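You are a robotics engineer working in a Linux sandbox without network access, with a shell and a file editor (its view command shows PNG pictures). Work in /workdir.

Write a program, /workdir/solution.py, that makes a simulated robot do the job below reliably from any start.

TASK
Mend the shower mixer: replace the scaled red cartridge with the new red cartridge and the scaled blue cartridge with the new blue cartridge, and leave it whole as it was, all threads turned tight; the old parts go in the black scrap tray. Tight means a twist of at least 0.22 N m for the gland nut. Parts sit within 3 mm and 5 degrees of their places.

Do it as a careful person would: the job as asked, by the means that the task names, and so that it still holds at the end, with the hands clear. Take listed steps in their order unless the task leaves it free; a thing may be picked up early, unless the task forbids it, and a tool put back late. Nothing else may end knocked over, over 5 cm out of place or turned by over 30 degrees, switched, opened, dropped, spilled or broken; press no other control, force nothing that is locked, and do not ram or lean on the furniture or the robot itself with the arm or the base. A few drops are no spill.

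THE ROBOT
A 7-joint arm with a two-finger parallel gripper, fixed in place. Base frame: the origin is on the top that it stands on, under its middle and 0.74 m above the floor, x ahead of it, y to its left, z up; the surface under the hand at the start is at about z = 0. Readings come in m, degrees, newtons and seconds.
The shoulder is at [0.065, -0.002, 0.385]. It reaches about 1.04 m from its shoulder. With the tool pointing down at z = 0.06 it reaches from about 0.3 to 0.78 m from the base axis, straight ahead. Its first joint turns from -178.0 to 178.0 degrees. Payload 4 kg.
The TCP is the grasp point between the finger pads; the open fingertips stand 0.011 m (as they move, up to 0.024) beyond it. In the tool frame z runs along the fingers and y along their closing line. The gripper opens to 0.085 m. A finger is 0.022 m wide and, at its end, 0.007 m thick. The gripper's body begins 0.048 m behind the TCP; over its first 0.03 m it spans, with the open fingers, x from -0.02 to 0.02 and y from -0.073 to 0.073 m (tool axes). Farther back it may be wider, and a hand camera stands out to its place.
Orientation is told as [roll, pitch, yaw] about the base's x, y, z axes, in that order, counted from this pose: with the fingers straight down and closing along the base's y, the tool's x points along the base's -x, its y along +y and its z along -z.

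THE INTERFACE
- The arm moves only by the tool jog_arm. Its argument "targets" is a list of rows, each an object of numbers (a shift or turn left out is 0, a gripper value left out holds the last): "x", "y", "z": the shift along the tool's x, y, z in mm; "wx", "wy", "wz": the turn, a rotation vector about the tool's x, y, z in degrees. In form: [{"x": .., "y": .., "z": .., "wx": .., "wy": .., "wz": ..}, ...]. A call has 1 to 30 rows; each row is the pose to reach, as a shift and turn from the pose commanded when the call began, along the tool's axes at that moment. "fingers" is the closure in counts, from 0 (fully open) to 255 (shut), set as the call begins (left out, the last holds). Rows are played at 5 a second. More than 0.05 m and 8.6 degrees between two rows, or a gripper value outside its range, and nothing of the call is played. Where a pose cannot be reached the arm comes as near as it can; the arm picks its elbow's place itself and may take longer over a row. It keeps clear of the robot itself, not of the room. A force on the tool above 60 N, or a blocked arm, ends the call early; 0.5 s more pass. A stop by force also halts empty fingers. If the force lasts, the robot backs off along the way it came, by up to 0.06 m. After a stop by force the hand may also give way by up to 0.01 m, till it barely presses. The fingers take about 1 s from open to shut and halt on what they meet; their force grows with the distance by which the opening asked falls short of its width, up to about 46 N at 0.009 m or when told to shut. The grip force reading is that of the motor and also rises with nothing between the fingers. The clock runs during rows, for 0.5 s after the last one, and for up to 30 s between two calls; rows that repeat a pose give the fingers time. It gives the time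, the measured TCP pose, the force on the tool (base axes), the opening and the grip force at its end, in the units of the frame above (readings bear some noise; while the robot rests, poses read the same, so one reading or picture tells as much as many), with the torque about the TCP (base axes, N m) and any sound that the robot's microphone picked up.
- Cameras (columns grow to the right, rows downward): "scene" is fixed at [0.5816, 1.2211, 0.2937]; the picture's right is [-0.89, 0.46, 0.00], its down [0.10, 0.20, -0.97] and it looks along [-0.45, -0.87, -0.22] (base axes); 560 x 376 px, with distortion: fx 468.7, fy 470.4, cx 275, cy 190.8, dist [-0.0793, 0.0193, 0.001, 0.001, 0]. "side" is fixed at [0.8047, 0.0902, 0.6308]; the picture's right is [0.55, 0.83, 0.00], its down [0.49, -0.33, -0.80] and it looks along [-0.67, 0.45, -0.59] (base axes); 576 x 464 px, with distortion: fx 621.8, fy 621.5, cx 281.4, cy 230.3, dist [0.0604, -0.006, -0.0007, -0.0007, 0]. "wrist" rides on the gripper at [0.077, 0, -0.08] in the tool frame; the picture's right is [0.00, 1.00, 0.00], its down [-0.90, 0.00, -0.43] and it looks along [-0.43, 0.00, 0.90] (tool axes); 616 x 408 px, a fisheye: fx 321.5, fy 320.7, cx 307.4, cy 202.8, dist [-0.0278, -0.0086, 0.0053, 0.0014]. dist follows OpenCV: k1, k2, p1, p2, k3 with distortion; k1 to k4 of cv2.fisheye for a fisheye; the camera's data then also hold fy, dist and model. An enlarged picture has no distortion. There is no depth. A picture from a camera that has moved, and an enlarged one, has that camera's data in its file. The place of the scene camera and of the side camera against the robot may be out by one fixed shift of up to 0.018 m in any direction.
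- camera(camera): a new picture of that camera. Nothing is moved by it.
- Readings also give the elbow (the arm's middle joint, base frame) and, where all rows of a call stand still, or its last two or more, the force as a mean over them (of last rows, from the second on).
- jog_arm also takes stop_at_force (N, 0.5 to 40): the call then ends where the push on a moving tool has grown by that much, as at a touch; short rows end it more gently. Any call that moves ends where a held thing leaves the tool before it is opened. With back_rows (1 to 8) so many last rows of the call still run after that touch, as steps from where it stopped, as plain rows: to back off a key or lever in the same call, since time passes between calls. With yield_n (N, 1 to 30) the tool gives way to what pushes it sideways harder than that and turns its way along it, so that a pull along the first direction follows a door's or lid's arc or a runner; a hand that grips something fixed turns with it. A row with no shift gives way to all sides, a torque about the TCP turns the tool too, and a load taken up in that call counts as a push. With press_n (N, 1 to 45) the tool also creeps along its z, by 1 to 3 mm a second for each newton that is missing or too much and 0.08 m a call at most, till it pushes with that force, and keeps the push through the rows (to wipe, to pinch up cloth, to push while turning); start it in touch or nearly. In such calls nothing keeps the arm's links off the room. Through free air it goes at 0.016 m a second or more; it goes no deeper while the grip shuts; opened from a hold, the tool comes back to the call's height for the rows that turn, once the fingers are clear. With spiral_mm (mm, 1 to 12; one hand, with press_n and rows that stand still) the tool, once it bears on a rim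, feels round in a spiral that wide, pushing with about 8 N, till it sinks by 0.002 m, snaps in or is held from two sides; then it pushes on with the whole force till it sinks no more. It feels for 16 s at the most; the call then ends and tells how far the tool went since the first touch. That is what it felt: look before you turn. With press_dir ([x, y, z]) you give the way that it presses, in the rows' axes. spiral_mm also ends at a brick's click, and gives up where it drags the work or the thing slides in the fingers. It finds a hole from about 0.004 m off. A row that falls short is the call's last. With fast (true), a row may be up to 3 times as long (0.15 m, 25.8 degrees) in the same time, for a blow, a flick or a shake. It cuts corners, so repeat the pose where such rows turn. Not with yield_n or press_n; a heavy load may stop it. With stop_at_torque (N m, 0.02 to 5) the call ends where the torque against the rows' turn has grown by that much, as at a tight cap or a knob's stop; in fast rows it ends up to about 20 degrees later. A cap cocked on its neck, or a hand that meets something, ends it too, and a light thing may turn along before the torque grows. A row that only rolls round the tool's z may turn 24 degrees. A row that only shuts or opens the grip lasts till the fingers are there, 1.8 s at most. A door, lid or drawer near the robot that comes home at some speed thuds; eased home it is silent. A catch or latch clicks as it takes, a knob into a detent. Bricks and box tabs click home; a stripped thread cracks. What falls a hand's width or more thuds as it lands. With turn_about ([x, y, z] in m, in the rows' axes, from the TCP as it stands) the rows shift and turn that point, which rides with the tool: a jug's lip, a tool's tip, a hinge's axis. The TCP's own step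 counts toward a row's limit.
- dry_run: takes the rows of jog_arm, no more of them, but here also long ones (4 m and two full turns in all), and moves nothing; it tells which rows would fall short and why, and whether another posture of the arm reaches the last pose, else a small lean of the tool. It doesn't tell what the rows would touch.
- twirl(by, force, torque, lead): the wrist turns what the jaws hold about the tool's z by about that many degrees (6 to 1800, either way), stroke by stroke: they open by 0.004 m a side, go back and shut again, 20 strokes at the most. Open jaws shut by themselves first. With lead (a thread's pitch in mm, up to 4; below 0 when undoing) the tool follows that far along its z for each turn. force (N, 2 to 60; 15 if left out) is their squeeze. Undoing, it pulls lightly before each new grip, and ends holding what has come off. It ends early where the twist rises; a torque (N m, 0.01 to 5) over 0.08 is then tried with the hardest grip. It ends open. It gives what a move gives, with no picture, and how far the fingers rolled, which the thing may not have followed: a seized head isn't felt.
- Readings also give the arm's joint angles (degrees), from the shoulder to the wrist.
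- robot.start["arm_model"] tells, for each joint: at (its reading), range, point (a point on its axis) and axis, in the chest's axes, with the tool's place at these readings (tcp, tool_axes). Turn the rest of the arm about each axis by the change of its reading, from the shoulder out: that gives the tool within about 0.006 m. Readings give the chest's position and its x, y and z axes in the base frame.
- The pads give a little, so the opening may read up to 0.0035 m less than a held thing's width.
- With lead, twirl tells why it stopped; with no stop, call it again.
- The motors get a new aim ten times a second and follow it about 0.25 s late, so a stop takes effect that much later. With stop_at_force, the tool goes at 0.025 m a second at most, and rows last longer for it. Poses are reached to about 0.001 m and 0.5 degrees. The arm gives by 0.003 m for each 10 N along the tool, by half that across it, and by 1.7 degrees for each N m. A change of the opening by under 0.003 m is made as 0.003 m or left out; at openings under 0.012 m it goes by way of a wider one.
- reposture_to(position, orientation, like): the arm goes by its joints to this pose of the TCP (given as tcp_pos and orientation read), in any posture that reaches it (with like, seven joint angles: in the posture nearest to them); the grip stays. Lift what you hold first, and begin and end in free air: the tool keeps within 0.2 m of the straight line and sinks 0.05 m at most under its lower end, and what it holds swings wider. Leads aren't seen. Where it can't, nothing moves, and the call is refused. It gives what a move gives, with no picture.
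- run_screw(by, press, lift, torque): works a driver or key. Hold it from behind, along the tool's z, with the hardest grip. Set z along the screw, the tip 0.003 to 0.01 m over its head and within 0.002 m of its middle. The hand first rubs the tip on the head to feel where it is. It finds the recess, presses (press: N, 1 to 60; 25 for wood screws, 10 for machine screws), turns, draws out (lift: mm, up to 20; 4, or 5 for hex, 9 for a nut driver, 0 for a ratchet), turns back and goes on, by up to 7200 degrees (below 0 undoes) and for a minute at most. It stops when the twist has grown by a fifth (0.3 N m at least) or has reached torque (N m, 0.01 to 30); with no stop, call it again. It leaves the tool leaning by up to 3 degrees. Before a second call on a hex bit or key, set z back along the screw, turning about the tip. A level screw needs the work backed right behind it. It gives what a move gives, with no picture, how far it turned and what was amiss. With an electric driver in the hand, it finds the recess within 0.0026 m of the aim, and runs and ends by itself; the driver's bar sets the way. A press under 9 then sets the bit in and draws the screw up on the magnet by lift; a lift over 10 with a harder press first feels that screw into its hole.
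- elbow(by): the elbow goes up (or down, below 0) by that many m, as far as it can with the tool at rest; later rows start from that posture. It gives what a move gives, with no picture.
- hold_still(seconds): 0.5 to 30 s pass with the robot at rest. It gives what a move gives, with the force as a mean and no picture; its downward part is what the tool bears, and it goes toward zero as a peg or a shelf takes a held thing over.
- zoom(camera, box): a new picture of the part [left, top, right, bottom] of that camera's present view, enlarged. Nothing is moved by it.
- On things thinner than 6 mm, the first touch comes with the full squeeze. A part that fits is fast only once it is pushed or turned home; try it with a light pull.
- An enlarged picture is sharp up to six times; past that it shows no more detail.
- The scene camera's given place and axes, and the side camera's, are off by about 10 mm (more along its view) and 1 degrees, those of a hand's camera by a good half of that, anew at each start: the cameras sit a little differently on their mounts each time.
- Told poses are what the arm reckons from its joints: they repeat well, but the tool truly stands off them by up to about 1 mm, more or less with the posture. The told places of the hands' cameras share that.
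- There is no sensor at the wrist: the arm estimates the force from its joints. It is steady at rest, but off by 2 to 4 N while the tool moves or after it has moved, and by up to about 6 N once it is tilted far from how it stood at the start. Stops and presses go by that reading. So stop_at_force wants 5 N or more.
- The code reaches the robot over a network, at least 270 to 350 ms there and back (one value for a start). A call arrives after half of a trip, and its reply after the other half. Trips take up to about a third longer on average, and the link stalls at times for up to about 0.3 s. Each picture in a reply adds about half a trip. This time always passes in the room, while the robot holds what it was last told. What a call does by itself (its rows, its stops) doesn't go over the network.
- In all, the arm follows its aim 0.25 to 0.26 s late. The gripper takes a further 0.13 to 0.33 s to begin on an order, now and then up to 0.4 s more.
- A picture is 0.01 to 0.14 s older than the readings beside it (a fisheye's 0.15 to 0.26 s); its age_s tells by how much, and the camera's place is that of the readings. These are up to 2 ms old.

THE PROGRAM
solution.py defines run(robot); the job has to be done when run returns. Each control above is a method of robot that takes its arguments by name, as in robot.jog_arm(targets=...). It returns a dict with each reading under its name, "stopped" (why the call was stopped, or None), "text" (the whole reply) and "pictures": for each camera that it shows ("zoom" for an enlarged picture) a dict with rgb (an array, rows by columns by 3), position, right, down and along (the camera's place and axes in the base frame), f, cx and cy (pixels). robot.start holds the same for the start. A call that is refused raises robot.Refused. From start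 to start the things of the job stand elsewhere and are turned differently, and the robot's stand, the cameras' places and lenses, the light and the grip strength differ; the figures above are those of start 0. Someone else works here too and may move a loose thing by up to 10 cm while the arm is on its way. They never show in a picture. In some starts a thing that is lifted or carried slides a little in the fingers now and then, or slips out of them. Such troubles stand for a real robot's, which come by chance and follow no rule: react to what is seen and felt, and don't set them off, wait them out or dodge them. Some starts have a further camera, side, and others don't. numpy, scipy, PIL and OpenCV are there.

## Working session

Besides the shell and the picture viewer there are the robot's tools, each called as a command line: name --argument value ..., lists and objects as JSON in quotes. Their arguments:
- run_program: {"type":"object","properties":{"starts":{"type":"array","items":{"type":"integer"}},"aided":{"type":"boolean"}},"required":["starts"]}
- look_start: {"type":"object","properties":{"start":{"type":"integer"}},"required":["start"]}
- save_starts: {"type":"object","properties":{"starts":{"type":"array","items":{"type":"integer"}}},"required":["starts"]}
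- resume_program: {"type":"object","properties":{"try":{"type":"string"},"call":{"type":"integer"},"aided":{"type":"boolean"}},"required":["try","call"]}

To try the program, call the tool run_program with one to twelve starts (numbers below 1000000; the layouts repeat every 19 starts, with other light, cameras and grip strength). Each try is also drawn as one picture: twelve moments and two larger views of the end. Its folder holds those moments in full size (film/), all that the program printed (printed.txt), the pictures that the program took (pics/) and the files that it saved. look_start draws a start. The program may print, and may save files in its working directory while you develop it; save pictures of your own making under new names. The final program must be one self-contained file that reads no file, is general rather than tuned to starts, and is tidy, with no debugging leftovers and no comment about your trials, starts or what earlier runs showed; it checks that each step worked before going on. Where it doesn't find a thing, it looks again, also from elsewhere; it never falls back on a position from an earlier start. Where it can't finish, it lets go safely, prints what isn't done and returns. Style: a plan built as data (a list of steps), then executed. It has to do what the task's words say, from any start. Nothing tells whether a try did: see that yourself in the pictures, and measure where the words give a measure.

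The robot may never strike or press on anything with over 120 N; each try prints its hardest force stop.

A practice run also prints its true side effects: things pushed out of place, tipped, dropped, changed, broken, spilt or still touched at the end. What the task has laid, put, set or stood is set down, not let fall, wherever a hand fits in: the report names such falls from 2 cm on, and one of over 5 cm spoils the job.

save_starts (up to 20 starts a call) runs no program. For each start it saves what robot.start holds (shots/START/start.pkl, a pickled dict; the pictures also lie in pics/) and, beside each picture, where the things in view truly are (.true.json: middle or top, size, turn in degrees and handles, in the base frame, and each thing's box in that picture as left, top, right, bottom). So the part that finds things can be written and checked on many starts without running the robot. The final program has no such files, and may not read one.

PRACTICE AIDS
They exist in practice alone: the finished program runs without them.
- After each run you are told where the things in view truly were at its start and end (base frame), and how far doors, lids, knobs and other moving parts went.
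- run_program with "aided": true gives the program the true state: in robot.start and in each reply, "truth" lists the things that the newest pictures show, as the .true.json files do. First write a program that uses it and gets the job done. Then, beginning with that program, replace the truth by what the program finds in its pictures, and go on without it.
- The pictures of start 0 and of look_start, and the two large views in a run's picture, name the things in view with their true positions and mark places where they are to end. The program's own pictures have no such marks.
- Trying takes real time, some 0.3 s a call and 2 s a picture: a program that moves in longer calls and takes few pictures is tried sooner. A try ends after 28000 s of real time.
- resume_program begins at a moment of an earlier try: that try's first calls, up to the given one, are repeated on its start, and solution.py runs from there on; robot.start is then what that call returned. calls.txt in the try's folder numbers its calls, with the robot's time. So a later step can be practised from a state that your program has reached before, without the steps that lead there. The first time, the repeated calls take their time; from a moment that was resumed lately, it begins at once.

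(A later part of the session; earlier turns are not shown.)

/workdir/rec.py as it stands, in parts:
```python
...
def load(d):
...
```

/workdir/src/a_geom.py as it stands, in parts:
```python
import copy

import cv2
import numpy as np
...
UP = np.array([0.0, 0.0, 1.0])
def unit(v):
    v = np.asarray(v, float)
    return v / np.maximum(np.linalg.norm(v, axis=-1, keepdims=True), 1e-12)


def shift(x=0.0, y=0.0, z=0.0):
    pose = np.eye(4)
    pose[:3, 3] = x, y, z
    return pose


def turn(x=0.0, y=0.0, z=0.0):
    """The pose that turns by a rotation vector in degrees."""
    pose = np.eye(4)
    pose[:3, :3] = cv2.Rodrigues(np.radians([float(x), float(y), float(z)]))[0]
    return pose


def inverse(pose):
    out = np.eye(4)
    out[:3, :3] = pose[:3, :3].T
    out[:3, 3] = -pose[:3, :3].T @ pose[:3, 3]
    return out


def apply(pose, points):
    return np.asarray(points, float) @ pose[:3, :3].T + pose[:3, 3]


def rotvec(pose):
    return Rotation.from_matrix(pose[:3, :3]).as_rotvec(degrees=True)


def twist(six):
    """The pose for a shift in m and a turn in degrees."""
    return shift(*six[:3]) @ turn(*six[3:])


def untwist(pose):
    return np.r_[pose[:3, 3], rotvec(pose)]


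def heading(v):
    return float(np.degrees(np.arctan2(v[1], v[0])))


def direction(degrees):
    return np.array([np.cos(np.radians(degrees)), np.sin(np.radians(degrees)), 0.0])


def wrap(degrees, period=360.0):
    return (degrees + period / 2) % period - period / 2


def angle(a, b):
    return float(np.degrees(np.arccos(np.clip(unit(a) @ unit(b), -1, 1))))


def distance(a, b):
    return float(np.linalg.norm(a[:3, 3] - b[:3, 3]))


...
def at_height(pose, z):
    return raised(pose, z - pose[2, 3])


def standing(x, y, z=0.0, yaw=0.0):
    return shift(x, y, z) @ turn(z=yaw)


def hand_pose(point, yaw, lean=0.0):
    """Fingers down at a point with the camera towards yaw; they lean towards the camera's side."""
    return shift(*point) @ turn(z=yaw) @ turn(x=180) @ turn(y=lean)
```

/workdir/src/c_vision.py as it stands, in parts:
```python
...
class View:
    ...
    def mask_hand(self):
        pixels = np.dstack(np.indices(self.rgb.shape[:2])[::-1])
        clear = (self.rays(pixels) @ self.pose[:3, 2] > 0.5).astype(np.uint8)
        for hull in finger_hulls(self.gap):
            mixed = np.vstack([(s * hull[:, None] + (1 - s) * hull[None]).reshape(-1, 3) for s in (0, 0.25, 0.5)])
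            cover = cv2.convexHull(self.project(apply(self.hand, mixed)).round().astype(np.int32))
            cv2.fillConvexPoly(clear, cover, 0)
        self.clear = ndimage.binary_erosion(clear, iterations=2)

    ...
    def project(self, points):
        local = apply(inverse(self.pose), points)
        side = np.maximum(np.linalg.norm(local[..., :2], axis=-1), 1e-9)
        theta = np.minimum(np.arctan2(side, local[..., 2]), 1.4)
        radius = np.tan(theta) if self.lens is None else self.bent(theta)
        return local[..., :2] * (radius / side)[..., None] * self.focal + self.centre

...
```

```bash
cd /workdir && python3 - <<'E'
import pickle,numpy as np
for s in list(range(24))+[28,41,1000,1001,1002]:
    r=pickle.load(open(f'shots/{s}/start.pkl','rb'))
    p=r['tcp_pos']; print(s,np.round(p,2),r['orientation'],r['finger_gap'],np.round(r['joint angles']).astype(int),'az',round(np.degrees(np.arctan2(p[1],p[0]-.06))))
p=r['pictures']['wrist']; print({k:v for k,v in p.items() if k!='rgb'})
E
grep -n "" runs/010_start9/log.txt | sed -n '8,200p' | grep -E "stop|still|tight|in |undo" | cut -c1-190 | awk '{$3="";$4="";$5="";print}' | cut -c1-170 | head -50
```

```text
0 [0.21 0.41 0.34] [0.1, 0.0, 0.1] 0.0852 [ 65  21  -6  94   3  65 108] az 70
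1 [0.17 0.43 0.32] [0.1, 0.0, 0.0] 0.0853 [ 70  24  -7  94   3  62 101] az 76
2 [0.13 0.41 0.33] [0.1, 0.0, 0.0] 0.0853 [76 19 -6 97  2 63 98] az 80
3 [-0.03  0.44  0.34] [-0.1, 0.0, 0.0] 0.085 [96 23 -7 90  3 67 76] az 101
4 [0.54 0.1  0.34] [0.1, -0.1, 0.0] 0.0852 [-21  38 -57  83  32  76 142] az 11
5 [-0.01  0.44  0.32] [0.1, 0.0, 0.0] 0.0852 [94 24 -8 93  4 63 77] az 100
6 [0.28 0.47 0.27] [0.0, 0.0, 0.0] 0.0851 [ 60  35  -9  84   6  62 111] az 65
7 [0.54 0.09 0.33] [0.1, -0.1, 0.0] 0.0851 [-21  39 -57  83  33  76 142] az 11
8 [ 0.5  -0.26  0.3 ] [0.0, -0.1, 0.1] 0.0853 [ -14   33   28   83  -16   68 -135] az -31
9 [0.13 0.53 0.26] [0.0, 0.0, 0.0] 0.0852 [82 37  0 81  0 61 98] az 82
10 [0.5  0.11 0.27] [0.0, -0.1, -0.1] 0.0851 [-15  35 -45  96  27  61 142] az 14
11 [0.26 0.35 0.27] [0.0, 0.0, 0.0] 0.0851 [ 53  22  -8 106   4  52 117] az 59
12 [-0.15  0.43  0.35] [0.1, 0.0, 0.0] 0.0853 [ 96  30 -32  82  16  73  50] az 116
13 [0.39 0.3  0.25] [0.0, 0.0, 0.0] 0.0853 [ 35  29 -10 100   6  52 133] az 41
14 [0.52 0.17 0.34] [0.0, -0.1, 0.0] 0.0853 [ -8  35 -47  83  26  73 138] az 20
15 [0.08 0.45 0.29] [0.0, 0.1, -0.1] 0.0851 [80 26 -9 95  5 59 89] az 87
16 [0.21 0.5  0.3 ] [0.0, 0.0, 0.0] 0.0852 [ 76  34   6  80  -4  66 110] az 73
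17 [-0.02  0.46  0.26] [-0.1, 0.0, 0.0] 0.0853 [94 30 -9 95  6 55 75] az 100
18 [0.47 0.11 0.32] [0.0, -0.1, 0.0] 0.0851 [-22  31 -56  98  28  67 138] az 15
19 [0.38 0.37 0.29] [0.0, 0.0, 0.0] 0.0851 [ 44  30  -8  88   5  62 127] az 49
20 [ 0.59 -0.01  0.28] [0.0, -0.1, 0.0] 0.0853 [  25   41   48   82  -32   71 -154] az -1
21 [0.51 0.18 0.35] [0.0, 0.0, 0.0] 0.0853 [ -5  34 -46  81  25  75 138] az 22
22 [0.21 0.44 0.36] [-0.1, 0.0, 0.1] 0.0852 [ 68  23  -4  86   2  70 107] az 71
23 [0.32 0.33 0.35] [0.0, 0.0, -0.1] 0.085 [ 48  19  -5  95   2  66 126] az 52
28 [-0.01  0.46  0.31] [0.0, -0.1, 0.1] 0.0852 [94 26 -6 91  3 63 79] az 99
41 [0.27 0.4  0.25] [0.1, 0.0, -0.1] 0.0853 [ 58  29  -7  99   4  52 113] az 63
1000 [-0.13  0.44  0.32] [0.0, 0.0, 0.0] 0.0853 [ 96  30 -27  87  14  66  55] az 113
1001 [0.49 0.1  0.26] [0.0, 0.0, 0.0] 0.0851 [-17  35 -46  98  29  59 141] az 13
1002 [0.54 0.06 0.28] [0.0, -0.1, -0.1] 0.0851 [-26  44 -59  88  39  71 140] az 7
{'position': array([0.4635, 0.0625, 0.3643]), 'right': array([1.1e-03, 1.0e+00, 6.0e-04]), 'down': array([ 0.9016, -0.0012,  0.4324]), 'along': array([ 4.325e-01,  1.000e-04, -9.016e-01]), 'f': 321.5, 'cx': 307.4, 'cy': 202.8, 'fy': 320.7, 'dist': array([-0.0278, -0.0086,  0.0053,  0.0014]), 'model': 'fisheye', 'age_s': 0.214}
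11:P 3    462.1 127.7] e [0.2 0.4 0. ] yaw -110.2 dy -0.0 F [0.1, 0.5, -0.7] T [-0.01, -0.07, 0.0] gap 0.056 q [70, 18, 25] stopped in row 4: the force on the tool
13:plate 98.4    e [-0.7 0.5 -0. ] yaw -110.2 dy 0.1 F [-0.5, 0.7, 1.6] T [-0.06, -0.2, 0.03] gap 0.056 q [47, 15, 42] stopped in row 8: the force on the tool
15:undo 110.0    e [-0.1 -0.2 0.2] yaw 162.9 dy 0.2 F [0.5, 1.7, -1.1] T [0.08, -0.22, -0.11] gap 0.0388 q [79, 33, -39]
16:undo 111.2    e [-0.2 -0.3 0.4] yaw 166.1 dy -0.0 F [-1.3, 1.5, 0.4] T [-0.71, -0.44, -0.04] gap 0.0388 q [79, 32, -36]
17:undo 112.2    e [-0.2 -0.3 0.4] yaw 168.9 dy 0.2 F [2.0, 1.7, -1.0] T [-0.08, 0.51, -0.04] gap 0.0388 q [78, 31, -34]
18:undo 113.3    e [-0.2 -0.3 0.4] yaw 172.0 dy 0.1 F [0.0, -0.2, 2.6] T [-0.27, -0.48, -0.03] gap 0.0388 q [78, 30, -32]
19:undo 114.3    e [-0.2 -0.3 0.3] yaw 175.0 dy 0.1 F [-0.7, 1.0, 1.3] T [-0.04, 0.42, 0.03] gap 0.0388 q [78, 30, -30]
20:undo 116.0    e [-0.3 -0.3 0.3] yaw -124.8 dy -0.1 F [1.6, -0.2, 1.6] T [0.14, 0.58, -0.06] gap 0.0388 q [67, 12, 12]
21:in 117.6    e [-0.2 -0.3 0.3] yaw -174.9 dy -0.0 F [-0.4, 1.8, -0.1] T [-0.03, 0.57, 0.06] gap 0.0388 q [75, 25, -24]
22:tight 118.6    e [-0.2 -0.3 0.3] yaw -178.0 dy 0.1 F [-1.2, 1.3, 0.4] T [-0.31, -0.65, 0.01] gap 0.0388 q [75, 26, -26]
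23:tight 119.7    e [-0.3 -0.3 0.3] yaw 179.0 dy 0.1 F [1.1, -1.0, 2.1] T [-0.16, -0.13, -0.07] gap 0.0388 q [76, 26, -29]
24:tight 120.7    e [-0.2 -0.3 0.3] yaw 176.0 dy 0.1 F [-0.8, 3.3, 0.8] T [-0.35, 0.29, 0.11] gap 0.0388 q [76, 27, -31]
25:tight 121.8    e [-0.3 -0.3 0.3] yaw 172.9 dy 0.2 F [1.8, 1.2, 1.2] T [0.07, 0.57, -0.1] gap 0.0388 q [76, 28, -33]
26:tight 122.9    e [-0.3 -0.3 0.3] yaw 169.9 dy 0.2 F [1.0, 1.9, 0.5] T [0.0, 0.55, -0.05] gap 0.0388 q [77, 28, -36]
27:tight 123.9    e [-0.3 -0.3 0.3] yaw 167.0 dy 0.1 F [1.7, -0.5, -0.1] T [0.02, 0.22, 0.02] gap 0.0388 q [77, 29, -38]
28:tight 125.0    e [-0.2 -0.3 0.3] yaw 164.1 dy -0.0 F [-1.0, 1.2, -0.9] T [-0.24, -0.29, 0.1] gap 0.0388 q [78, 30, -40]
29:tight 126.0    e [-0.2 -0.3 0.3] yaw 161.1 dy -0.0 F [0.0, 1.2, 1.2] T [-0.44, -0.52, -0.06] gap 0.0388 q [78, 30, -43]
30:tight 127.0    e [-0.2 -0.3 0.3] yaw 158.2 dy -0.1 F [-0.1, 1.6, 1.1] T [-0.4, -0.6, -0.07] gap 0.0388 q [78, 31, -45]
31:tight 128.3    e [-0.2 -0.3 0.3] yaw 155.3 dy -0.2 F [-0.1, 1.0, 0.2] T [-0.07, -0.24, -0.08] gap 0.0388 q [79, 32, -47]
32:tight 129.3    e [-0.3 -0.2 0.4] yaw 152.6 dy -0.5 F [-0.6, 0.5, 0.6] T [-0.23, -0.69, -0.04] gap 0.0388 q [79, 32, -50]
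33:tight 130.4    e [-0.2 -0.2 0.4] yaw 150.1 dy -1.0 F [-0.2, 1.0, 2.3] T [-0.7, 0.25, 0.25] gap 0.0388 q [80, 33, -52]
34:tight 131.4    ] e [-0.4 -0.2 0.2] yaw 147.2 dy -1.1 F [0.1, 1.7, 2.9] T [-0.81, 0.24, 0.47] gap 0.0388 q [80, 34, -54]
35:tight 132.5    e [-0.9 -0.1 0.2] yaw 144.6 dy -1.5 F [-0.2, 1.7, 2.2] T [-0.64, 0.43, 0.75] gap 0.0392 q [80, 34, -56]
36:tight 133.5    e [-1.4 0.1 0.1] yaw 142.1 dy -2.0 F [-2.4, -0.2, 0.1] T [0.44, -0.74, 1.06] gap 0.0392 q [81, 35, -58]
41:undo 145.0    e [-0. -0.3 -0.3] yaw -109.9 dy -0.1 F [-4.6, 3.4, -0.6] T [-0.44, -0.46, -0.03] gap 0.0388 q [61, 0, 9]
42:stop 15    505.6 73.3] e [-0.1 -0.3 -0.5] yaw 147.9 dy -0.0 F [-1.4, 0.7, 0.4] T [0.16, -0.21, -0.48] gap 0.0388 q [74, 25, -72] stopped in row 8: the torque grew by t
53:still 149.7    e [-0.1 -0.3 -0.6] yaw 149.0 dy -1.1 F [-2.4, -1.0, 0.5] T [0.68, -0.67, -0.23] gap 0.0388 q [74, 25, -71]
54:undo 151.8    e [-0.4 -0.2 -0.7] yaw -120.6 dy -1.5 F [3.1, -0.4, -1.0] T [0.02, 0.2, -0.06] gap 0.0388 q [58, -5, -6]
55:stop 6    505.7 73. ] e [-0.3 -0.2 -0.8] yaw 148.8 dy -0.0 F [-0.8, -0.9, 1.2] T [0.66, -0.38, -0.32] gap 0.0388 q [70, 17, -78] stopped in row 17: the torque grew by 
66:still 157.9    e [-0.3 -0.2 -0.9] yaw 149.5 dy -0.7 F [-0.4, 1.6, 2.6] T [-0.8, 0.27, -0.14] gap 0.0388 q [70, 17, -77]
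67:undo 160.0    e [-0.4 -0.2 -1. ] yaw -120.3 dy -0.9 F [1.0, 1.1, 0.5] T [-0.13, 0.53, 0.02] gap 0.0388 q [57, -7, -7]
68:stop 3    505.7 72.9] e [-0.5 -0.2 -0.9] yaw 150.5 dy -0.0 F [2.4, 3.9, 0.4] T [-1.17, 0.49, -0.05] gap 0.0388 q [69, 15, -78] stopped in row 30: the torque grew by th
79:still 168.9    e [-0.6 -0.2 -1.1] yaw 150.7 dy -0.2 F [-0.8, 0.6, -0.6] T [0.42, -0.61, 0.03] gap 0.0388 q [69, 15, -78]
80:undo 171.0    e [-0.5 -0.2 -1.1] yaw -119.0 dy -0.5 F [-2.7, 1.0, -1.0] T [0.31, -0.12, -0.07] gap 0.0388 q [57, -8, -6]
81:stop 6    505.7 72.5] e [-0.6 -0.2 -1.3] yaw 150.5 dy -0.0 F [0.0, 1.6, 0.5] T [0.37, -0.49, -0.2] gap 0.0388 q [68, 15, -78] stopped in row 17: the torque grew by th
92:still 177.0    e [-0.6 -0.2 -1.4] yaw 151.0 dy -0.5 F [-0.6, -0.6, -0.7] T [0.56, -0.43, 0.04] gap 0.0388 q [68, 14, -78]
```

```bash
cd /workdir && for r in 006_start0 007_start0; do echo == $r; ls runs/$r; cat runs/$r/log.txt runs/$r/printed.txt 2>/dev/null | cut -c1-200 | grep -v "^  " | tail -42; done; grep -h "^H \|^C \|^N " runs/010*/log.txt | cut -c1-130 | head -30
```

```text
== 006_start0
calls.txt
film
film.png
pics
printed.txt
solution.py
start 211.9 p [0.2196, 0.4874, 0.0787] e [0. 0. 0.] o [0.2, -0.9, 53.6] F [-1.4, 3.8, 0.1] T [-0.37, -0.28, -0.11] gap 0.0584 0.0 q7 114.1  {'fingers rolled': -720.0, 'strokes': 5, 'arm_model': {'at':
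go 214.4 p [0.2194, 0.4865, 0.0788] e [ 0.1 -0.3  0.3] o [-0.1, -0.1, -6.9] F [0.5, 1.4, -1.3] T [-0.15, -0.09, -0.23] gap 0.0584 0.1 q7 60.9  
back 217.6 p [0.2194, 0.4869, 0.0784] e [ 0.1  0.1 -0.1] o [0.0, -0.1, 172.9] F [1.0, 1.2, 0.3] T [-0.06, -0.12, -0.08] gap 0.0584 0.1 q7 -62.9  
grip 255 220.0 p [0.2196, 0.4876, 0.0783] e [ 0.3  0.8 -0.2] o [-0.1, 0.0, 173.2] F [0.8, 3.4, 0.7] T [-0.08, -0.25, -0.05] gap 0.0388 45.0 q7 -62.8  
turn 221.9 p [0.2197, 0.4874, 0.0787] e [ 0.4  0.6 -0.1] o [0.0, 0.1, -127.1] F [1.6, 3.2, 0.2] T [0.12, 0.08, -0.2] gap 0.0388 45.2 q7 -19.6  
turn 223.8 p [0.2198, 0.4874, 0.0792] e [0.5 0.6 0. ] o [0.1, 0.1, -66.9] F [1.4, 3.0, 0.2] T [-0.16, -0.22, -0.07] gap 0.0388 44.8 q7 24.0  
turn 225.7 p [0.22, 0.4876, 0.0795] e [ 0.7  0.8 -0. ] o [0.2, 0.0, -6.8] F [1.4, 4.4, 0.8] T [-0.16, -0.13, -0.08] gap 0.0388 44.4 q7 70.2  
turn 227.7 p [0.2199, 0.4876, 0.0798] e [ 0.6  0.8 -0. ] o [0.1, -0.1, 53.3] F [2.4, 4.0, -0.2] T [-0.19, 0.0, -0.16] gap 0.0388 44.7 q7 116.3  
turn 229.7 p [0.2198, 0.4875, 0.0801] e [ 0.5  0.7 -0.1] o [0.0, -0.1, 113.1] F [2.5, 3.0, -0.9] T [-0.02, 0.14, -0.09] gap 0.0388 44.5 q7 166.8  
grip 87 231.7 p [0.2194, 0.4866, 0.0802] e [ 0.1 -0.2  0. ] o [0.0, -0.1, 113.2] F [1.9, 0.4, -0.6] T [0.01, 0.15, -0.09] gap 0.0564 0.0 q7 166.7  
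back 236.7 p [0.2199, 0.4868, 0.0806] e [0.6 0.  0.4] o [-0.1, -0.1, 172.9] F [1.5, 0.2, -0.4] T [-0.05, 0.07, -0.01] gap 0.0564 0.1 q7 -54.9  
grip 255 238.3 p [0.2195, 0.4873, 0.0805] e [0.2 0.5 0.3] o [-0.2, -0.1, 173.2] F [1.6, 1.8, -0.5] T [0.0, 0.05, -0.04] gap 0.0388 46.0 q7 -54.8  
turn 239.8 p [0.2195, 0.4873, 0.0806] e [0.2 0.5 0.3] o [-0.2, 0.0, -167.2] F [2.3, 5.0, 1.1] T [-0.15, 0.12, -0.2] gap 0.0388 45.8 q7 -40.1  
turn 241.2 p [0.2194, 0.487, 0.0807] e [0.1 0.2 0.3] o [-0.3, 0.1, -147.1] F [1.5, 1.5, 0.3] T [0.28, 0.14, -0.14] gap 0.0388 45.6 q7 -25.3  
turn 242.7 p [0.2193, 0.4871, 0.0807] e [0.  0.3 0.2] o [-0.2, 0.0, -127.0] F [-0.8, 2.3, 0.4] T [-0.23, -0.17, -0.11] gap 0.0388 45.7 q7 -10.9  
turn 244.7 p [0.2192, 0.4871, 0.0808] e [-0.1  0.3  0.2] o [0.0, 0.2, -106.7] F [0.5, 2.0, -0.8] T [-0.38, -0.04, -0.09] gap 0.0388 45.6 q7 3.5  
turn 246.2 p [0.2192, 0.4872, 0.0808] e [-0.1  0.4  0.1] o [0.0, 0.1, -86.7] F [1.1, 2.7, 1.2] T [-0.21, 0.08, 0.0] gap 0.0388 45.9 q7 19.0  
turn 247.6 p [0.2192, 0.4872, 0.0808] e [-0.1  0.4 -0. ] o [-0.1, -0.2, -67.1] F [1.0, 1.5, -0.3] T [0.03, -0.1, -0.04] gap 0.0388 45.6 q7 33.0  
turn 249.6 p [0.2191, 0.4871, 0.0808] e [-0.2  0.3 -0.1] o [0.1, 0.1, -46.9] F [-0.4, 1.9, -1.1] T [-0.06, -0.15, 0.11] gap 0.0388 46.0 q7 47.6  
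turn 251.1 p [0.219, 0.4872, 0.0808] e [-0.3  0.4 -0.3] o [0.1, 0.1, -26.9] F [-0.8, 0.7, 0.7] T [-0.09, -0.24, -0.03] gap 0.0388 45.6 q7 62.2  
turn 252.6 p [0.219, 0.4873, 0.0808] e [-0.3  0.5 -0.4] o [0.1, 0.0, -7.1] F [0.0, -0.6, -0.4] T [0.15, -0.21, -0.09] gap 0.0388 45.3 q7 77.0  
turn 254.6 p [0.2192, 0.4871, 0.0809] e [-0.1  0.3 -0.4] o [0.1, -0.1, 13.1] F [-1.3, 1.9, 0.3] T [-0.03, -0.38, -0.04] gap 0.0388 45.1 q7 93.4  
turn 256.1 p [0.2193, 0.487, 0.0808] e [ 0.   0.2 -0.6] o [0.1, -0.2, 32.9] F [0.2, 0.5, 1.5] T [-0.13, -0.25, -0.01] gap 0.0388 46.0 q7 109.0  
turn 257.6 p [0.2192, 0.4871, 0.0809] e [-0.1  0.3 -0.6] o [-0.1, 0.2, 53.0] F [-0.1, 2.2, -1.9] T [-0.11, -0.06, 0.02] gap 0.0388 45.8 q7 125.8  
pull 259.4 p [0.2193, 0.4872, 0.0826] e [ 0.   0.4 -0.4] o [-0.1, 0.2, 52.9] F [-0.3, 2.5, -4.2] T [-0.17, -0.08, -0.01] gap 0.0388 46.2 q7 125.9  
pull 260.7 p [0.2193, 0.4873, 0.0841] e [ 0.   0.5 -0.4] o [-0.1, 0.2, 52.9] F [0.6, 1.9, -2.8] T [-0.25, 0.02, -0.08] gap 0.0388 46.1 q7 125.9  
pull 262.0 p [0.2191, 0.4871, 0.0856] e [-0.2  0.3 -0.4] o [-0.1, 0.2, 52.9] F [-1.1, 1.8, -2.1] T [-0.26, -0.23, -0.14] gap 0.0388 46.5 q7 126.0  
pull 263.3 p [0.2192, 0.4868, 0.0872] e [-0.1  0.  -0.3] o [-0.1, 0.2, 52.9] F [-1.3, 2.6, -2.3] T [-0.41, -0.26, -0.11] gap 0.0388 45.6 q7 126.1  
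== 007_start0
calls.txt
film
film.png
log.txt
pics
printed.txt
solution.py
up 277.0 p [0.3001, 0.3792, 0.1505] e [ 0.1 -0.8  0.5] o [0.3, 0.1, 0.4] F [0.6, -0.1, -1.6] T [0.06, -0.02, -0.16] gap 0.0604 0.1 q7 95.4  
over 279.2 p [0.2195, 0.486, 0.1504] e [ 0.  -0.6  0.4] o [0.2, -0.3, 23.2] F [-0.9, 1.4, -0.1] T [-0.17, -0.22, -0.19] gap 0.0604 0.1 q7 103.2  
grip 150 281.4 p [0.2193, 0.4858, 0.1503] e [-0.2 -0.8  0.3] o [0.2, -0.2, 23.1] F [-0.2, 2.2, 0.4] T [-0.26, -0.14, -0.18] gap 0.0352 0.1 q7 103.2  
at 282.8 p [0.2193, 0.4856, 0.1022] e [-0.2 -1.   0.2] o [0.2, -0.2, 23.1] F [1.0, 2.0, -0.5] T [-0.24, 0.1, 0.04] gap 0.0352 0.2 q7 101.6  
grip 255 284.6 p [0.2193, 0.4863, 0.1024] e [-0.2 -0.3  0.4] o [0.4, -0.2, 23.1] F [-0.6, 4.5, -0.3] T [-0.24, -0.03, 0.0] gap 0.012 45.6 q7 101.6  
pull 286.4 p [0.2193, 0.4864, 0.1029] e [-0.2 -0.2 -0.6] o [0.3, -0.2, 23.1] F [-0.4, 3.8, -1.5] T [-0.28, -0.05, 0.01] gap 0.012 45.9 q7 101.6  
pull 287.7 p [0.2194, 0.4863, 0.105] e [-0.1 -0.3  0. ] o [0.2, -0.2, 23.1] F [-0.1, 1.8, -0.5] T [-0.24, -0.05, -0.02] gap 0.012 45.7 q7 101.7  
pull 288.9 p [0.2194, 0.4865, 0.1067] e [-0.1 -0.1  0.2] o [0.2, -0.2, 23.1] F [0.2, 1.1, -1.5] T [-0.18, -0.07, 0.01] gap 0.012 45.1 q7 101.8  
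pull 290.2 p [0.2193, 0.4864, 0.1082] e [-0.2 -0.2  0.2] o [0.2, -0.2, 23.1] F [0.8, 1.0, -2.3] T [-0.19, 0.03, -0.04] gap 0.012 45.5 q7 101.8  
pull 291.5 p [0.2194, 0.4864, 0.1096] e [-0.1 -0.2  0.1] o [0.2, -0.2, 23.1] F [0.0, 0.9, -2.2] T [-0.17, -0.12, -0.02] gap 0.012 45.8 q7 101.9  
pull 292.8 p [0.2193, 0.4863, 0.1112] e [-0.2 -0.3  0.2] o [0.2, -0.2, 23.1] F [-0.1, 1.8, -2.4] T [-0.23, -0.11, -0.01] gap 0.012 45.3 q7 102.0  
pull 294.1 p [0.2195, 0.4866, 0.1127] e [0.  0.  0.2] o [0.2, -0.2, 23.1] F [0.2, 2.1, -1.7] T [-0.32, -0.01, -0.03] gap 0.012 46.0 q7 102.0  
pull 295.4 p [0.2192, 0.4863, 0.1147] e [-0.3 -0.3  0.7] o [0.2, -0.2, 23.1] F [0.4, 1.8, -0.9] T [-0.28, 0.05, -0.01] gap 0.012 45.3 q7 102.1  
up 297.1 p [0.2199, 0.4856, 0.1509] e [ 0.4 -1.   0.9] o [0.2, -0.2, 23.1] F [-1.2, 2.3, -2.1] T [-0.25, -0.24, -0.14] gap 0.012 45.8 q7 103.8  
up 300.0 p [0.2194, 0.4857, 0.2005] e [-0.1 -0.9  0.5] o [0.2, -0.1, 23.1] F [0.9, -0.8, -2.7] T [0.17, 0.09, -0.14] gap 0.012 45.7 q7 106.0  
over 302.6 p [0.2542, 0.6997, 0.2011] e [0. 0. 0.] o [0.3, -0.2, 23.1] F [-0.6, -0.7, -0.6] T [0.26, -0.16, -0.01] gap 0.012 45.7 q7 128.0  {'out of reach, approached as far as the arm can': 'row 6 (r
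low 304.0 p [0.2548, 0.7051, 0.1813] e [0. 0. 0.] o [0.7, -0.6, 23.1] F [3.4, 1.9, -1.6] T [-0.13, 0.35, -0.14] gap 0.012 45.9 q7 127.0  {'out of reach, approached as far as the arm can': 'row 1 (row 
down 306.3 p [0.2556, 0.7114, 0.1544] e [0. 0. 0.] o [1.1, -0.8, 23.1] F [2.2, 0.7, -0.4] T [0.01, 0.12, 0.0] gap 0.012 45.7 q7 127.9  {'out of reach, approached as far as the arm can': 'row 7 (row 7:
grip 150 308.0 p [0.2554, 0.7114, 0.1546] e [-0.2  0.   0.2] o [1.1, -0.8, 23.1] F [2.2, 0.8, 0.4] T [0.0, 0.12, 0.0] gap 0.0356 0.0 q7 127.9  {'heard': 'thud'}
up 309.7 p [0.2557, 0.7121, 0.1574] e [0. 0. 0.] o [1.2, -0.9, 23.1] F [0.8, 0.4, -0.3] T [0.01, -0.12, -0.1] gap 0.0356 0.1 q7 128.2  {'out of reach, approached as far as the arm can': 'row 1 (row 1:
over 317.4 p [0.2939, 0.1588, 0.1495] e [ 0.9  0.8 -0.5] o [0.3, 0.0, 0.2] F [-1.5, 2.2, 0.3] T [-0.32, -0.36, -0.09] gap 0.0356 0.0 q7 118.2  
at 319.4 p [0.2937, 0.1587, 0.0696] e [ 0.7  0.7 -0.4] o [0.3, 0.2, 0.2] F [-0.2, 2.1, 0.1] T [-0.1, 0.02, 0.02] gap 0.0356 0.1 q7 111.0  
grip 255 321.2 p [0.2935, 0.1586, 0.0695] e [ 0.5  0.6 -0.5] o [0.3, 0.1, 0.2] F [0.4, 2.5, 0.5] T [-0.17, 0.11, -0.02] gap 0.012 45.7 q7 111.0  
up 323.2 p [0.294, 0.1584, 0.1501] e [1.  0.4 0.1] o [0.3, 0.0, 0.2] F [1.7, 0.6, -1.9] T [-0.01, 0.0, -0.13] gap 0.012 45.3 q7 119.1  
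over 327.2 p [0.22, 0.4867, 0.1503] e [0.5 0.1 0.3] o [-0.1, 0.0, 22.9] F [0.9, 2.1, -2.1] T [-0.28, -0.13, 0.0] gap 0.012 45.7 q7 111.1  
over 328.3 p [0.2198, 0.4873, 0.1286] e [0.3 0.7 0.6] o [-0.1, -0.1, 22.9] F [-0.1, 0.6, -1.0] T [-0.1, -0.14, -0.09] gap 0.012 45.7 q7 110.2  
push 330.6 p [0.22, 0.4868, 0.1262] e [0.5 0.2 0.2] o [-0.1, 0.0, 22.9] F [-0.9, 0.5, -1.6] T [-0.08, -0.29, -0.07] gap 0.012 45.8 q7 110.1  
push 331.9 p [0.22, 0.4866, 0.1244] e [0.5 0.  0.4] o [-0.1, 0.0, 22.9] F [1.5, 0.2, -0.3] T [-0.01, 0.07, -0.04] gap 0.012 45.8 q7 110.0  
push 333.2 p [0.2199, 0.4864, 0.1219] e [ 0.4 -0.2 -0.1] o [-0.1, 0.0, 22.9] F [1.5, -0.1, -0.8] T [0.04, 0.06, 0.07] gap 0.012 46.2 q7 109.9  
push 334.4 p [0.2199, 0.4865, 0.1197] e [ 0.4 -0.1 -0.3] o [-0.1, 0.0, 22.9] F [-0.1, 1.3, -0.1] T [-0.2, -0.21, 0.09] gap 0.012 45.9 q7 109.8  
push 335.7 p [0.2196, 0.4871, 0.1192] e [0.1 0.5 1.2] o [0.0, 0.0, 22.9] F [-0.6, 2.1, -0.4] T [-0.1, -0.19, 0.06] gap 0.012 45.8 q7 109.8  
push 337.0 p [0.2199, 0.487, 0.116] e [0.4 0.4 0. ] o [0.2, 0.2, 22.9] F [-1.5, 1.0, 0.5] T [0.14, 0.01, 0.13] gap 0.012 45.9 q7 109.9  
push 338.2 p [0.2198, 0.4871, 0.1143] e [0.3 0.5 0.3] o [0.0, 0.1, 22.9] F [-0.4, 0.9, 1.9] T [0.1, -0.11, 0.13] gap 0.012 46.3 q7 109.7  
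push 339.5 p [0.2201, 0.4869, 0.1123] e [0.6 0.3 0.3] o [0.1, 0.2, 22.9] F [-0.1, 1.2, 0.4] T [0.19, 0.25, 0.07] gap 0.012 45.5 q7 109.8  
push 340.8 p [0.2198, 0.4872, 0.1098] e [ 0.3  0.6 -0.2] o [0.0, 0.1, 22.9] F [0.2, 0.1, 0.9] T [0.23, 0.03, 0.06] gap 0.012 45.6 q7 109.5  
push 342.0 p [0.2199, 0.4868, 0.109] e [0.4 0.2 1. ] o [0.1, 0.2, 22.9] F [0.0, 1.3, 1.0] T [0.17, 0.22, 0.06] gap 0.012 46.5 q7 109.6  
push 343.3 p [0.2197, 0.487, 0.1062] e [0.2 0.4 0.2] o [0.0, 0.0, 22.9] F [-1.5, 2.2, -1.4] T [-0.03, -0.27, 0.06] gap 0.012 45.5 q7 109.3  
push 344.6 p [0.2199, 0.487, 0.1041] e [0.4 0.4 0.1] o [0.1, 0.1, 22.9] F [-2.3, 2.4, -0.8] T [-0.03, -0.12, 0.08] gap 0.012 46.3 q7 109.4  
push 345.8 p [0.2198, 0.4872, 0.1027] e [0.3 0.6 0.7] o [0.1, 0.1, 22.9] F [-2.6, 1.5, -0.7] T [0.06, -0.15, 0.08] gap 0.012 46.5 q7 109.3  
push 347.2 p [0.2199, 0.4871, 0.1015] e [0.4 0.5 1.5] o [0.0, 0.1, 22.9] F [-0.7, 1.9, 1.7] T [-0.23, -0.05, 0.07] gap 0.012 45.9 q7 109.2  
push 348.5 p [0.2199, 0.4873, 0.1015] e [0.4 0.7 3.5] o [0.0, 0.1, 22.9] F [-1.8, 1.4, 5.2] T [-0.27, -0.04, 0.08] gap 0.012 46.1 q7 109.2  
push 349.7 p [0.2199, 0.4873, 0.1015] e [0.4 0.7 5.5] o [0.1, 0.0, 22.9] F [-1.3, 1.3, 9.4] T [-0.35, 0.05, 0.02] gap 0.012 46.0 q7 109.1  
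N 0 0 134.5 [278.2 434.4  84.5] e [1.  0.2 0. ] yaw 164.3 dy -0.0 F [1.9, -2.1, 0.8] T [0.07, 0.22, 0.13] gap 0.0389 q [93, 51, -3
N 1 0 141.1 [278.3 434.4  84.5] e [0.4 0.2 0. ] yaw 164.3 dy 0.0 F [1.5, 0.3, 1.3] T [-0.2, 0.24, 0.2] gap 0.0389 q [93, 49, -32] 
N -1 0 147.9 [276.4 434.9  79.6] e [0.2 0.  0. ] yaw 164.3 dy 0.0 F [0.1, 1.9, 1.8] T [-0.39, -0.04, 0.23] gap 0.0389 q [92, 48, -
N 0 1 152.9 [276.9 433.3 118.5] e [-0.  -0.2  0. ] yaw 164.3 dy -0.0 F [0.9, 0.2, 1.5] T [-0.05, 0.32, 0.21] gap 0.0389 q [94, 51,
N 0 -1 157.1 [277.8 435.5 118.4] e [0.6 0.1 0. ] yaw 164.3 dy -0.0 F [0.4, 0.9, 0.6] T [-0.06, 0.06, 0.15] gap 0.0389 q [93, 51, -
N 2 0 161.4 [279.1 434.3 118.6] e [0.2 0.4 0. ] yaw 164.3 dy -0.0 F [2.2, -1.5, 0.7] T [0.15, 0.38, 0.09] gap 0.0389 q [93, 50, -3
N -2 0 165.8 [275.6 434.9 118.6] e [ 0.5 -0.2  0. ] yaw 164.3 dy 0.0 F [1.5, -0.6, 1.2] T [-0.12, 0.3, 0.14] gap 0.0389 q [93, 50,
N 0 2 170.2 [276.5 432.2 118.7] e [-0.1 -0.4  0. ] yaw 164.3 dy -0.0 F [2.3, -1.8, 1.2] T [0.14, 0.47, 0.14] gap 0.0389 q [93, 49,
N 0 -2 174.4 [278.  437.  118.6] e [ 0.4  0.7 -0. ] yaw 164.3 dy 0.0 F [1.9, -0.2, -0.6] T [-0.05, 0.2, 0.2] gap 0.0389 q [92, 48,
N 3 0 178.6 [280.7 433.7 123.3] e [0.7 0.2 0. ] yaw 164.3 dy 0.0 F [1.3, 1.0, 1.1] T [-0.28, 0.32, 0.16] gap 0.0389 q [92, 48, -37
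C 0 0 153.9 [292.4 475.7 105. ] e [ 0.3  0.1 -0. ] yaw 154.2 dy -0.0 F [-2.2, 0.1, 0.0] T [-0.13, -0.21, 0.16] gap 0.0119 q [92, 5
C 1 0 159.6 [292.8 475.8 105.3] e [-0.   0.7  0.5] yaw 154.2 dy -0.0 F [-1.9, 1.6, 1.9] T [-0.01, -0.22, 0.1] gap 0.0119 q [92, 50
C -1 0 165.3 [291.9 476.3 104.6] e [ 0.7  0.3 -0.3] yaw 154.2 dy 0.0 F [-0.3, 0.0, 2.4] T [-0.1, -0.01, -0.08] gap 0.0119 q [91, 5
C 0 1 171.1 [291.8 475.5 104.6] e [ 0.2  0.7 -0.4] yaw 154.2 dy -0.0 F [-1.3, 1.0, 2.6] T [0.08, -0.24, 0.17] gap 0.0119 q [92, 50
C 0 -1 176.8 [292.4 476.6 104.8] e [-0.1  0.1 -0.2] yaw 154.2 dy 0.0 F [-1.8, -0.5, 0.7] T [0.03, -0.1, -0.1] gap 0.0119 q [92, 51
C 2 0 181.5 [293.1 475.5 119.6] e [-0.9  0.7  0. ] yaw 154.2 dy -0.0 F [-0.8, -0.2, -0.6] T [0.02, 0.23, 0.18] gap 0.0119 q [92, 5
C -2 0 186.6 [291.3 476.5 105.7] e [ 1.  -0.1  0.8] yaw 154.1 dy 0.1 F [2.6, -1.9, 2.0] T [0.08, -0.08, 0.06] gap 0.0119 q [92, 50
C 0 2 191.5 [291.4 474.2 120.8] e [0.1 0.3 0. ] yaw 154.2 dy 0.0 F [0.7, 1.3, 0.6] T [-0.14, 0.0, -0.01] gap 0.0119 q [92, 50, -51
C 0 -2 196.5 [292.5 477.  104.9] e [-0.4 -0.3  0.1] yaw 154.2 dy -0.0 F [-3.7, -1.9, 1.6] T [-0.17, 0.0, 0.05] gap 0.0119 q [90, 4
C 3 0 201.1 [295.1 474.1 122.3] e [ 0.3 -0.3  0. ] yaw 154.2 dy -0.0 F [0.4, -0.2, 1.4] T [0.01, 0.08, 0.04] gap 0.0119 q [90, 49,
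H 1 0 18.4 [326.4 363.7 123. ] e [-0.3 -0.1 -0. ] yaw 165.1 dy -0.0 F [-0.1, 1.4, 0.4] T [-0.06, -0.12, 0.15] gap 0.0422 q [50, -6
H -1 0 24.0 [325.4 364.3 122.9] e [ 0.7 -0.1 -0.2] yaw 165.1 dy -0.0 F [-0.1, 0.4, 0.4] T [-0.09, -0.12, 0.06] gap 0.0422 q [50, -
H 2 0 29.6 [326.7 363.7 123. ] e [-0.9  0.1 -0.1] yaw 165.2 dy -0.1 F [-3.7, 0.9, 1.1] T [0.14, -0.07, 0.02] gap 0.0422 q [50, -6,
H -2 0 34.9 [324.7 364.5 123.6] e [0.9 0.1 0.7] yaw 165.1 dy 0.0 F [3.3, 0.1, 2.5] T [0.03, -0.04, 0.16] gap 0.0422 q [50, -6, -75
H 0 2 40.5 [325.6 363.3 123.4] e [0.4 1.1 0.5] yaw 165.2 dy -0.1 F [-1.0, 3.4, 3.1] T [-0.01, -0.21, 0.01] gap 0.0422 q [50, -6, -
H 0 -2 45.4 [326.5 365.5 134.6] e [ 0.2 -0.6 -0. ] yaw 165.1 dy 0.0 F [-1.6, -0.2, 2.6] T [-0.03, -0.21, 0.01] gap 0.0422 q [50, -
H 3 0 49.6 [327.9 363.8 135.3] e [-0.7  0.6  0. ] yaw 165.2 dy -0.1 F [-2.8, 1.7, 1.1] T [-0.17, -0.1, 0.03] gap 0.0422 q [50, -6,
H 0 3 54.2 [325.  362.  135.2] e [0.  0.8 0. ] yaw 165.2 dy -0.1 F [-0.8, 1.8, 0.6] T [0.04, -0.13, -0.04] gap 0.0422 q [50, -5, -
```

```bash
cd /workdir && cp -r src tmp/src_old && python3 - <<'E'
import re
s=open('src/a_geom.py').read()
s=s.replace("import copy\n","import copy\nimport itertools\n")
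s=s.replace('''def standing(''','''def lowest(pose, points):
    return float(apply(pose, points)[:, 2].min())


def between(corners):
    """A convex body's corners and points on the lines that join them."""
    return np.vstack([(s * corners[:, None] + (1 - s) * corners[None]).reshape(-1, 3) for s in (0, 0.25, 0.5)])


def standing(''')
open('src/a_geom.py','w').write(s)
s=open('src/c_vision.py').read()
s=s.replace('''            mixed = np.vstack([(s * hull[:, None] + (1 - s) * hull[None]).reshape(-1, 3) for s in (0, 0.25, 0.5)])
            cover = cv2.convexHull(self.project(apply(self.hand, mixed)).round().astype(np.int32))
''','''            cover = cv2.convexHull(self.project(apply(self.hand, between(hull))).round().astype(np.int32))
''')
open('src/c_vision.py','w').write(s)
E
cat > src/b_arm.py <<'E'
# ---------------------------------------------------------------- the arm

SHOULDER = np.array([0.06, 0.0, 0.385])
UPPER_ARM, FOREARM, WRIST_TO_TCP = 0.4208, 0.3143, 0.3095
FULL_OPENING = 0.085


class Trouble(Exception):
    """A step did not work out as planned."""


def azimuth(point):
    return heading(np.asarray(point)[:2] - SHOULDER[:2])


def radius(point):
    return float(np.linalg.norm(np.asarray(point)[:2] - SHOULDER[:2]))


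def around(reach, bearing, z):
    """The point at a distance and a bearing from the arm's first axis."""
    return np.r_[(SHOULDER + reach * direction(bearing))[:2], z]


def wrist_of(pose):
    return pose[:3, 3] - WRIST_TO_TCP * pose[:3, 2]


def posture(pose):
    """For the elbow-up posture: the stretch in m, the wrist's bend and the last joint's angle."""
    reach = wrist_of(pose) - SHOULDER
    stretch = np.linalg.norm(reach)
    line = reach / stretch
    cosine = np.clip((FOREARM ** 2 + stretch ** 2 - UPPER_ARM ** 2) / (2 * FOREARM * stretch), -1, 1)
    forearm = cosine * line - np.sqrt(1 - cosine ** 2) * unit(UP - line * line[2])
    x, y, z = forearm @ pose[:3, :3]
    return stretch, np.degrees(np.arccos(np.clip(z, -1, 1))), np.degrees(np.arctan2(y, x))


def reachable(pose):
    stretch, bend, roll = posture(pose)
    return (0.265 < stretch < 0.729 and 14 < bend < 110 and abs(roll) < 155 and radius(wrist_of(pose)) > 0.24
            and abs(wrap(roll - polar(pose)[3])) < 75)


def polar(pose):
    """The wrist's distance and bearing, the TCP's height, and the hand's roll and tilt against that bearing."""
    wrist = wrist_of(pose)
    local = turn(z=-azimuth(wrist)) @ pose
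    tilt = unit([local[1, 2], -local[0, 2]]) * angle(local[:3, 2], -UP)
    return np.r_[radius(wrist), azimuth(wrist), pose[2, 3], heading((turn(*-tilt) @ local)[:3, 0]), tilt]


def from_polar(values):
    reach, bearing, z, roll = values[:4]
    pose = turn(z=bearing) @ turn(*values[4:]) @ turn(z=roll) @ turn(x=180)
    pose[:3, 3] = around(reach, bearing, 0) + WRIST_TO_TCP * pose[:3, 2]
    return at_height(pose, z)


def glide(start, end):
    """Poses between two sets of polar values that ease in and out."""
    fine = [from_polar(start + s * (end - start)) for s in np.linspace(0, 1, 9)]
    rows = 8 * max(max(distance(a, b) / 0.045, np.linalg.norm(rotvec(inverse(a) @ b)) / 16)
                   for a, b in zip(fine, fine[1:]))
    weights = np.ones(1) if rows < 0.5 else np.r_[0.5, np.ones(int(rows)), 0.5]
    return [from_polar(start + s * (end - start)) for s in np.cumsum(weights) / weights.sum()]


def finger_reach(opening):
    """How far the fingertips stand beyond the TCP."""
    link, shut = 0.0574, -0.101
    sine = shut + opening / 2 / link
    return 0.024 + link * (np.sqrt(1 - sine ** 2) - np.sqrt(1 - shut ** 2))


def counts(opening):
    return int(np.clip(round(255 * (1 - opening / FULL_OPENING)), 0, 255))


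class Arm:
    """Moves the robot by poses in the base frame; aim is the commanded pose and pose the measured one."""

    def __init__(self, robot):
        self.robot, self.heard = robot, ""
        self.read(robot.start)
        self.aim = self.pose.copy()

    def read(self, reply):
        self.reply = reply
        self.pose = shift(*reply["tcp_pos"])
        self.pose[:3, :3] = (Rotation.from_euler("xyz", reply["orientation"], degrees=True).as_matrix()
                             @ np.diag([-1.0, 1.0, -1.0]))
        self.gap, self.joints = reply["finger_gap"], reply["joint angles"]
        self.push, self.twist = reply["force"][2], reply["torque"][2]
        self.heard += str(reply.get("heard", ""))

    def play(self, poses, **options):
        """Runs through the poses; tells whether the arm was stopped on the way."""
        for first in range(0, len(poses), 30):
            start, chunk = self.aim, poses[first:first + 30]
            steps = [untwist(inverse(start) @ pose) * [1000, 1000, 1000, 1, 1, 1] for pose in chunk]
            rows = [dict(zip(("x", "y", "z", "wx", "wy", "wz"), map(float, step))) for step in steps]
            self.read(self.robot.jog_arm(targets=rows, **options))
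            if "out of reach" in self.reply["text"]:
                self.aim = self.pose.copy()
                raise Trouble("a pose was out of reach")
            if self.reply["stopped"]:
                self.aim = self.nearest([start] + chunk)
                return True
            self.aim = self.pose.copy() if "press_n" in options else chunk[-1]
        return False

    def nearest(self, poses):
        """The pose on a path that lies closest to where the tool has stopped."""
        scale = np.array([1, 1, 1, 0.002, 0.002, 0.002])
        best = 0.004, self.pose.copy()
        for a, b in zip(poses, poses[1:]):
            line, here = (untwist(inverse(a) @ pose) * scale for pose in (b, self.pose))
            s = np.clip(line @ here / max(line @ line, 1e-12), 0, 1)
            if np.linalg.norm(here - s * line) < best[0]:
                best = np.linalg.norm(here - s * line), a @ twist(s * line / scale)
        return best[1]

    def move(self, *goals, opening=None):
        """Through free air, by way of each goal, turning the way that the last joint allows."""
        poses, here = [], polar(self.aim)
        here[3] = self.joints[6] + wrap(here[3] - self.joints[6])
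        for goal in goals:
            there = polar(goal)
            roll = here[3] if abs(wrap(there[3] - here[3])) < 12 else posture(goal)[2]
            there[3] = roll + wrap(there[3] - roll)
            if goal is goals[-1] or np.abs(there - here).max() > 0.001:
                poses += poses[-1:] + glide(here, there)
                here = there
        if self.play(poses, fast=True, **({} if opening is None else {"fingers": counts(opening)})):
            raise Trouble(self.reply["stopped"])
        self.aim = self.pose.copy()

    def home_in(self, goal):
        """Takes out what is left between the measured pose and a goal close by."""
        for _ in range(3):
            error = untwist(inverse(goal) @ self.pose)
            if np.linalg.norm((self.pose - goal)[:2, 3]) < 0.0002 and np.linalg.norm(error[3:]) < 0.35:
                break
            self.aim = self.pose.copy()
            self.move(goal)

    def feel(self, z, force=7, step=0.005, gentle=0.0):
        """Straight up or down to a height, the last stretch gently; tells whether a touch stopped it."""
        start = self.aim[2, 3]
        brake = z - np.sign(z - start) * min(gentle, abs(z - start))
        heights = np.r_[np.linspace(start, brake, 1 + int(np.ceil(abs(brake - start) / step)))[1:],
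                        np.linspace(brake, z, 1 + int(np.ceil(abs(z - brake) / 0.002)))[1:]]
        return self.play([at_height(self.aim, height) for height in heights], stop_at_force=force)

    def roll(self, degrees, lead=0.0, step=15, **options):
        """Turns clockwise about the fingers' line, and follows a thread with that lead."""
        turns = np.linspace(0, degrees, 1 + int(np.ceil(abs(degrees) / step)))[1:]
        return self.play([self.aim @ turn(z=by) @ shift(z=lead * by / 360) for by in turns], **options)

    def grip(self, opening):
        self.read(self.robot.jog_arm(targets=[{}], fingers=counts(opening)))

    def raise_elbow(self):
        if abs(self.joints[2]) > 40:
            self.read(self.robot.elbow(by=0.2))
            self.aim = self.pose.copy()


E
python3 - <<'E'
import numpy as np
exec(open('/workdir/src/a_geom.py').read()); exec(open('/workdir/tmp/src_old/b_arm.py').read()); old=posture
exec(open('/workdir/src/b_arm.py').read())
rng=np.random.default_rng(0)
for _ in range(8):
    p=hand_pose(around(rng.uniform(.4,.7),rng.uniform(0,80),.1),rng.uniform(-180,180),rng.choice([0,20,50,-30]))
    print(np.round(old(p),2),np.round(posture(p),2),np.round(polar(p),2),np.abs(from_polar(polar(p))-p).max()<1e-9,reachable(p))
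E
```

```text
[  0.59  49.31 173.17] [  0.59  49.31 173.17] [ 5.9000e-01  2.1580e+01  1.0000e-01  1.7317e+02  0.0000e+00 -0.0000e+00] True False
[  0.64  58.48 -34.63] [  0.64  58.48 -34.63] [  0.64  73.02   0.1  -34.63  -0.     0.  ] True True
[  0.67  73.17 128.42] [  0.67  73.17 128.42] [6.7000e-01 3.5110e+01 1.0000e-01 1.2152e+02 1.7050e+01 1.0460e+01] True True
[ 0.34 29.38 14.9 ] [ 0.34 29.38 14.9 ] [ 3.4000e-01  9.0840e+01  1.0000e-01  1.0125e+02 -2.9420e+01 -5.8500e+00] True False
[  0.62  53.92 116.69] [  0.62  53.92 116.69] [ 6.2000e-01  1.4050e+01  1.0000e-01  1.1669e+02  0.0000e+00 -0.0000e+00] True True
[  0.72 117.25 163.2 ] [  0.72 117.25 163.2 ] [7.1000e-01 2.6160e+01 1.0000e-01 1.6403e+02 1.3760e+01 4.8070e+01] True False
[   0.33   10.27 -179.17] [   0.33   10.27 -179.17] [  0.33  53.86   0.1   -0.87  -0.3  -20.  ] True False
[  0.59  72.87 145.53] [  0.59  72.87 145.53] [5.8000e-01 5.5670e+01 1.0000e-01 1.1744e+02 4.4380e+01 2.3040e+01] True True
```

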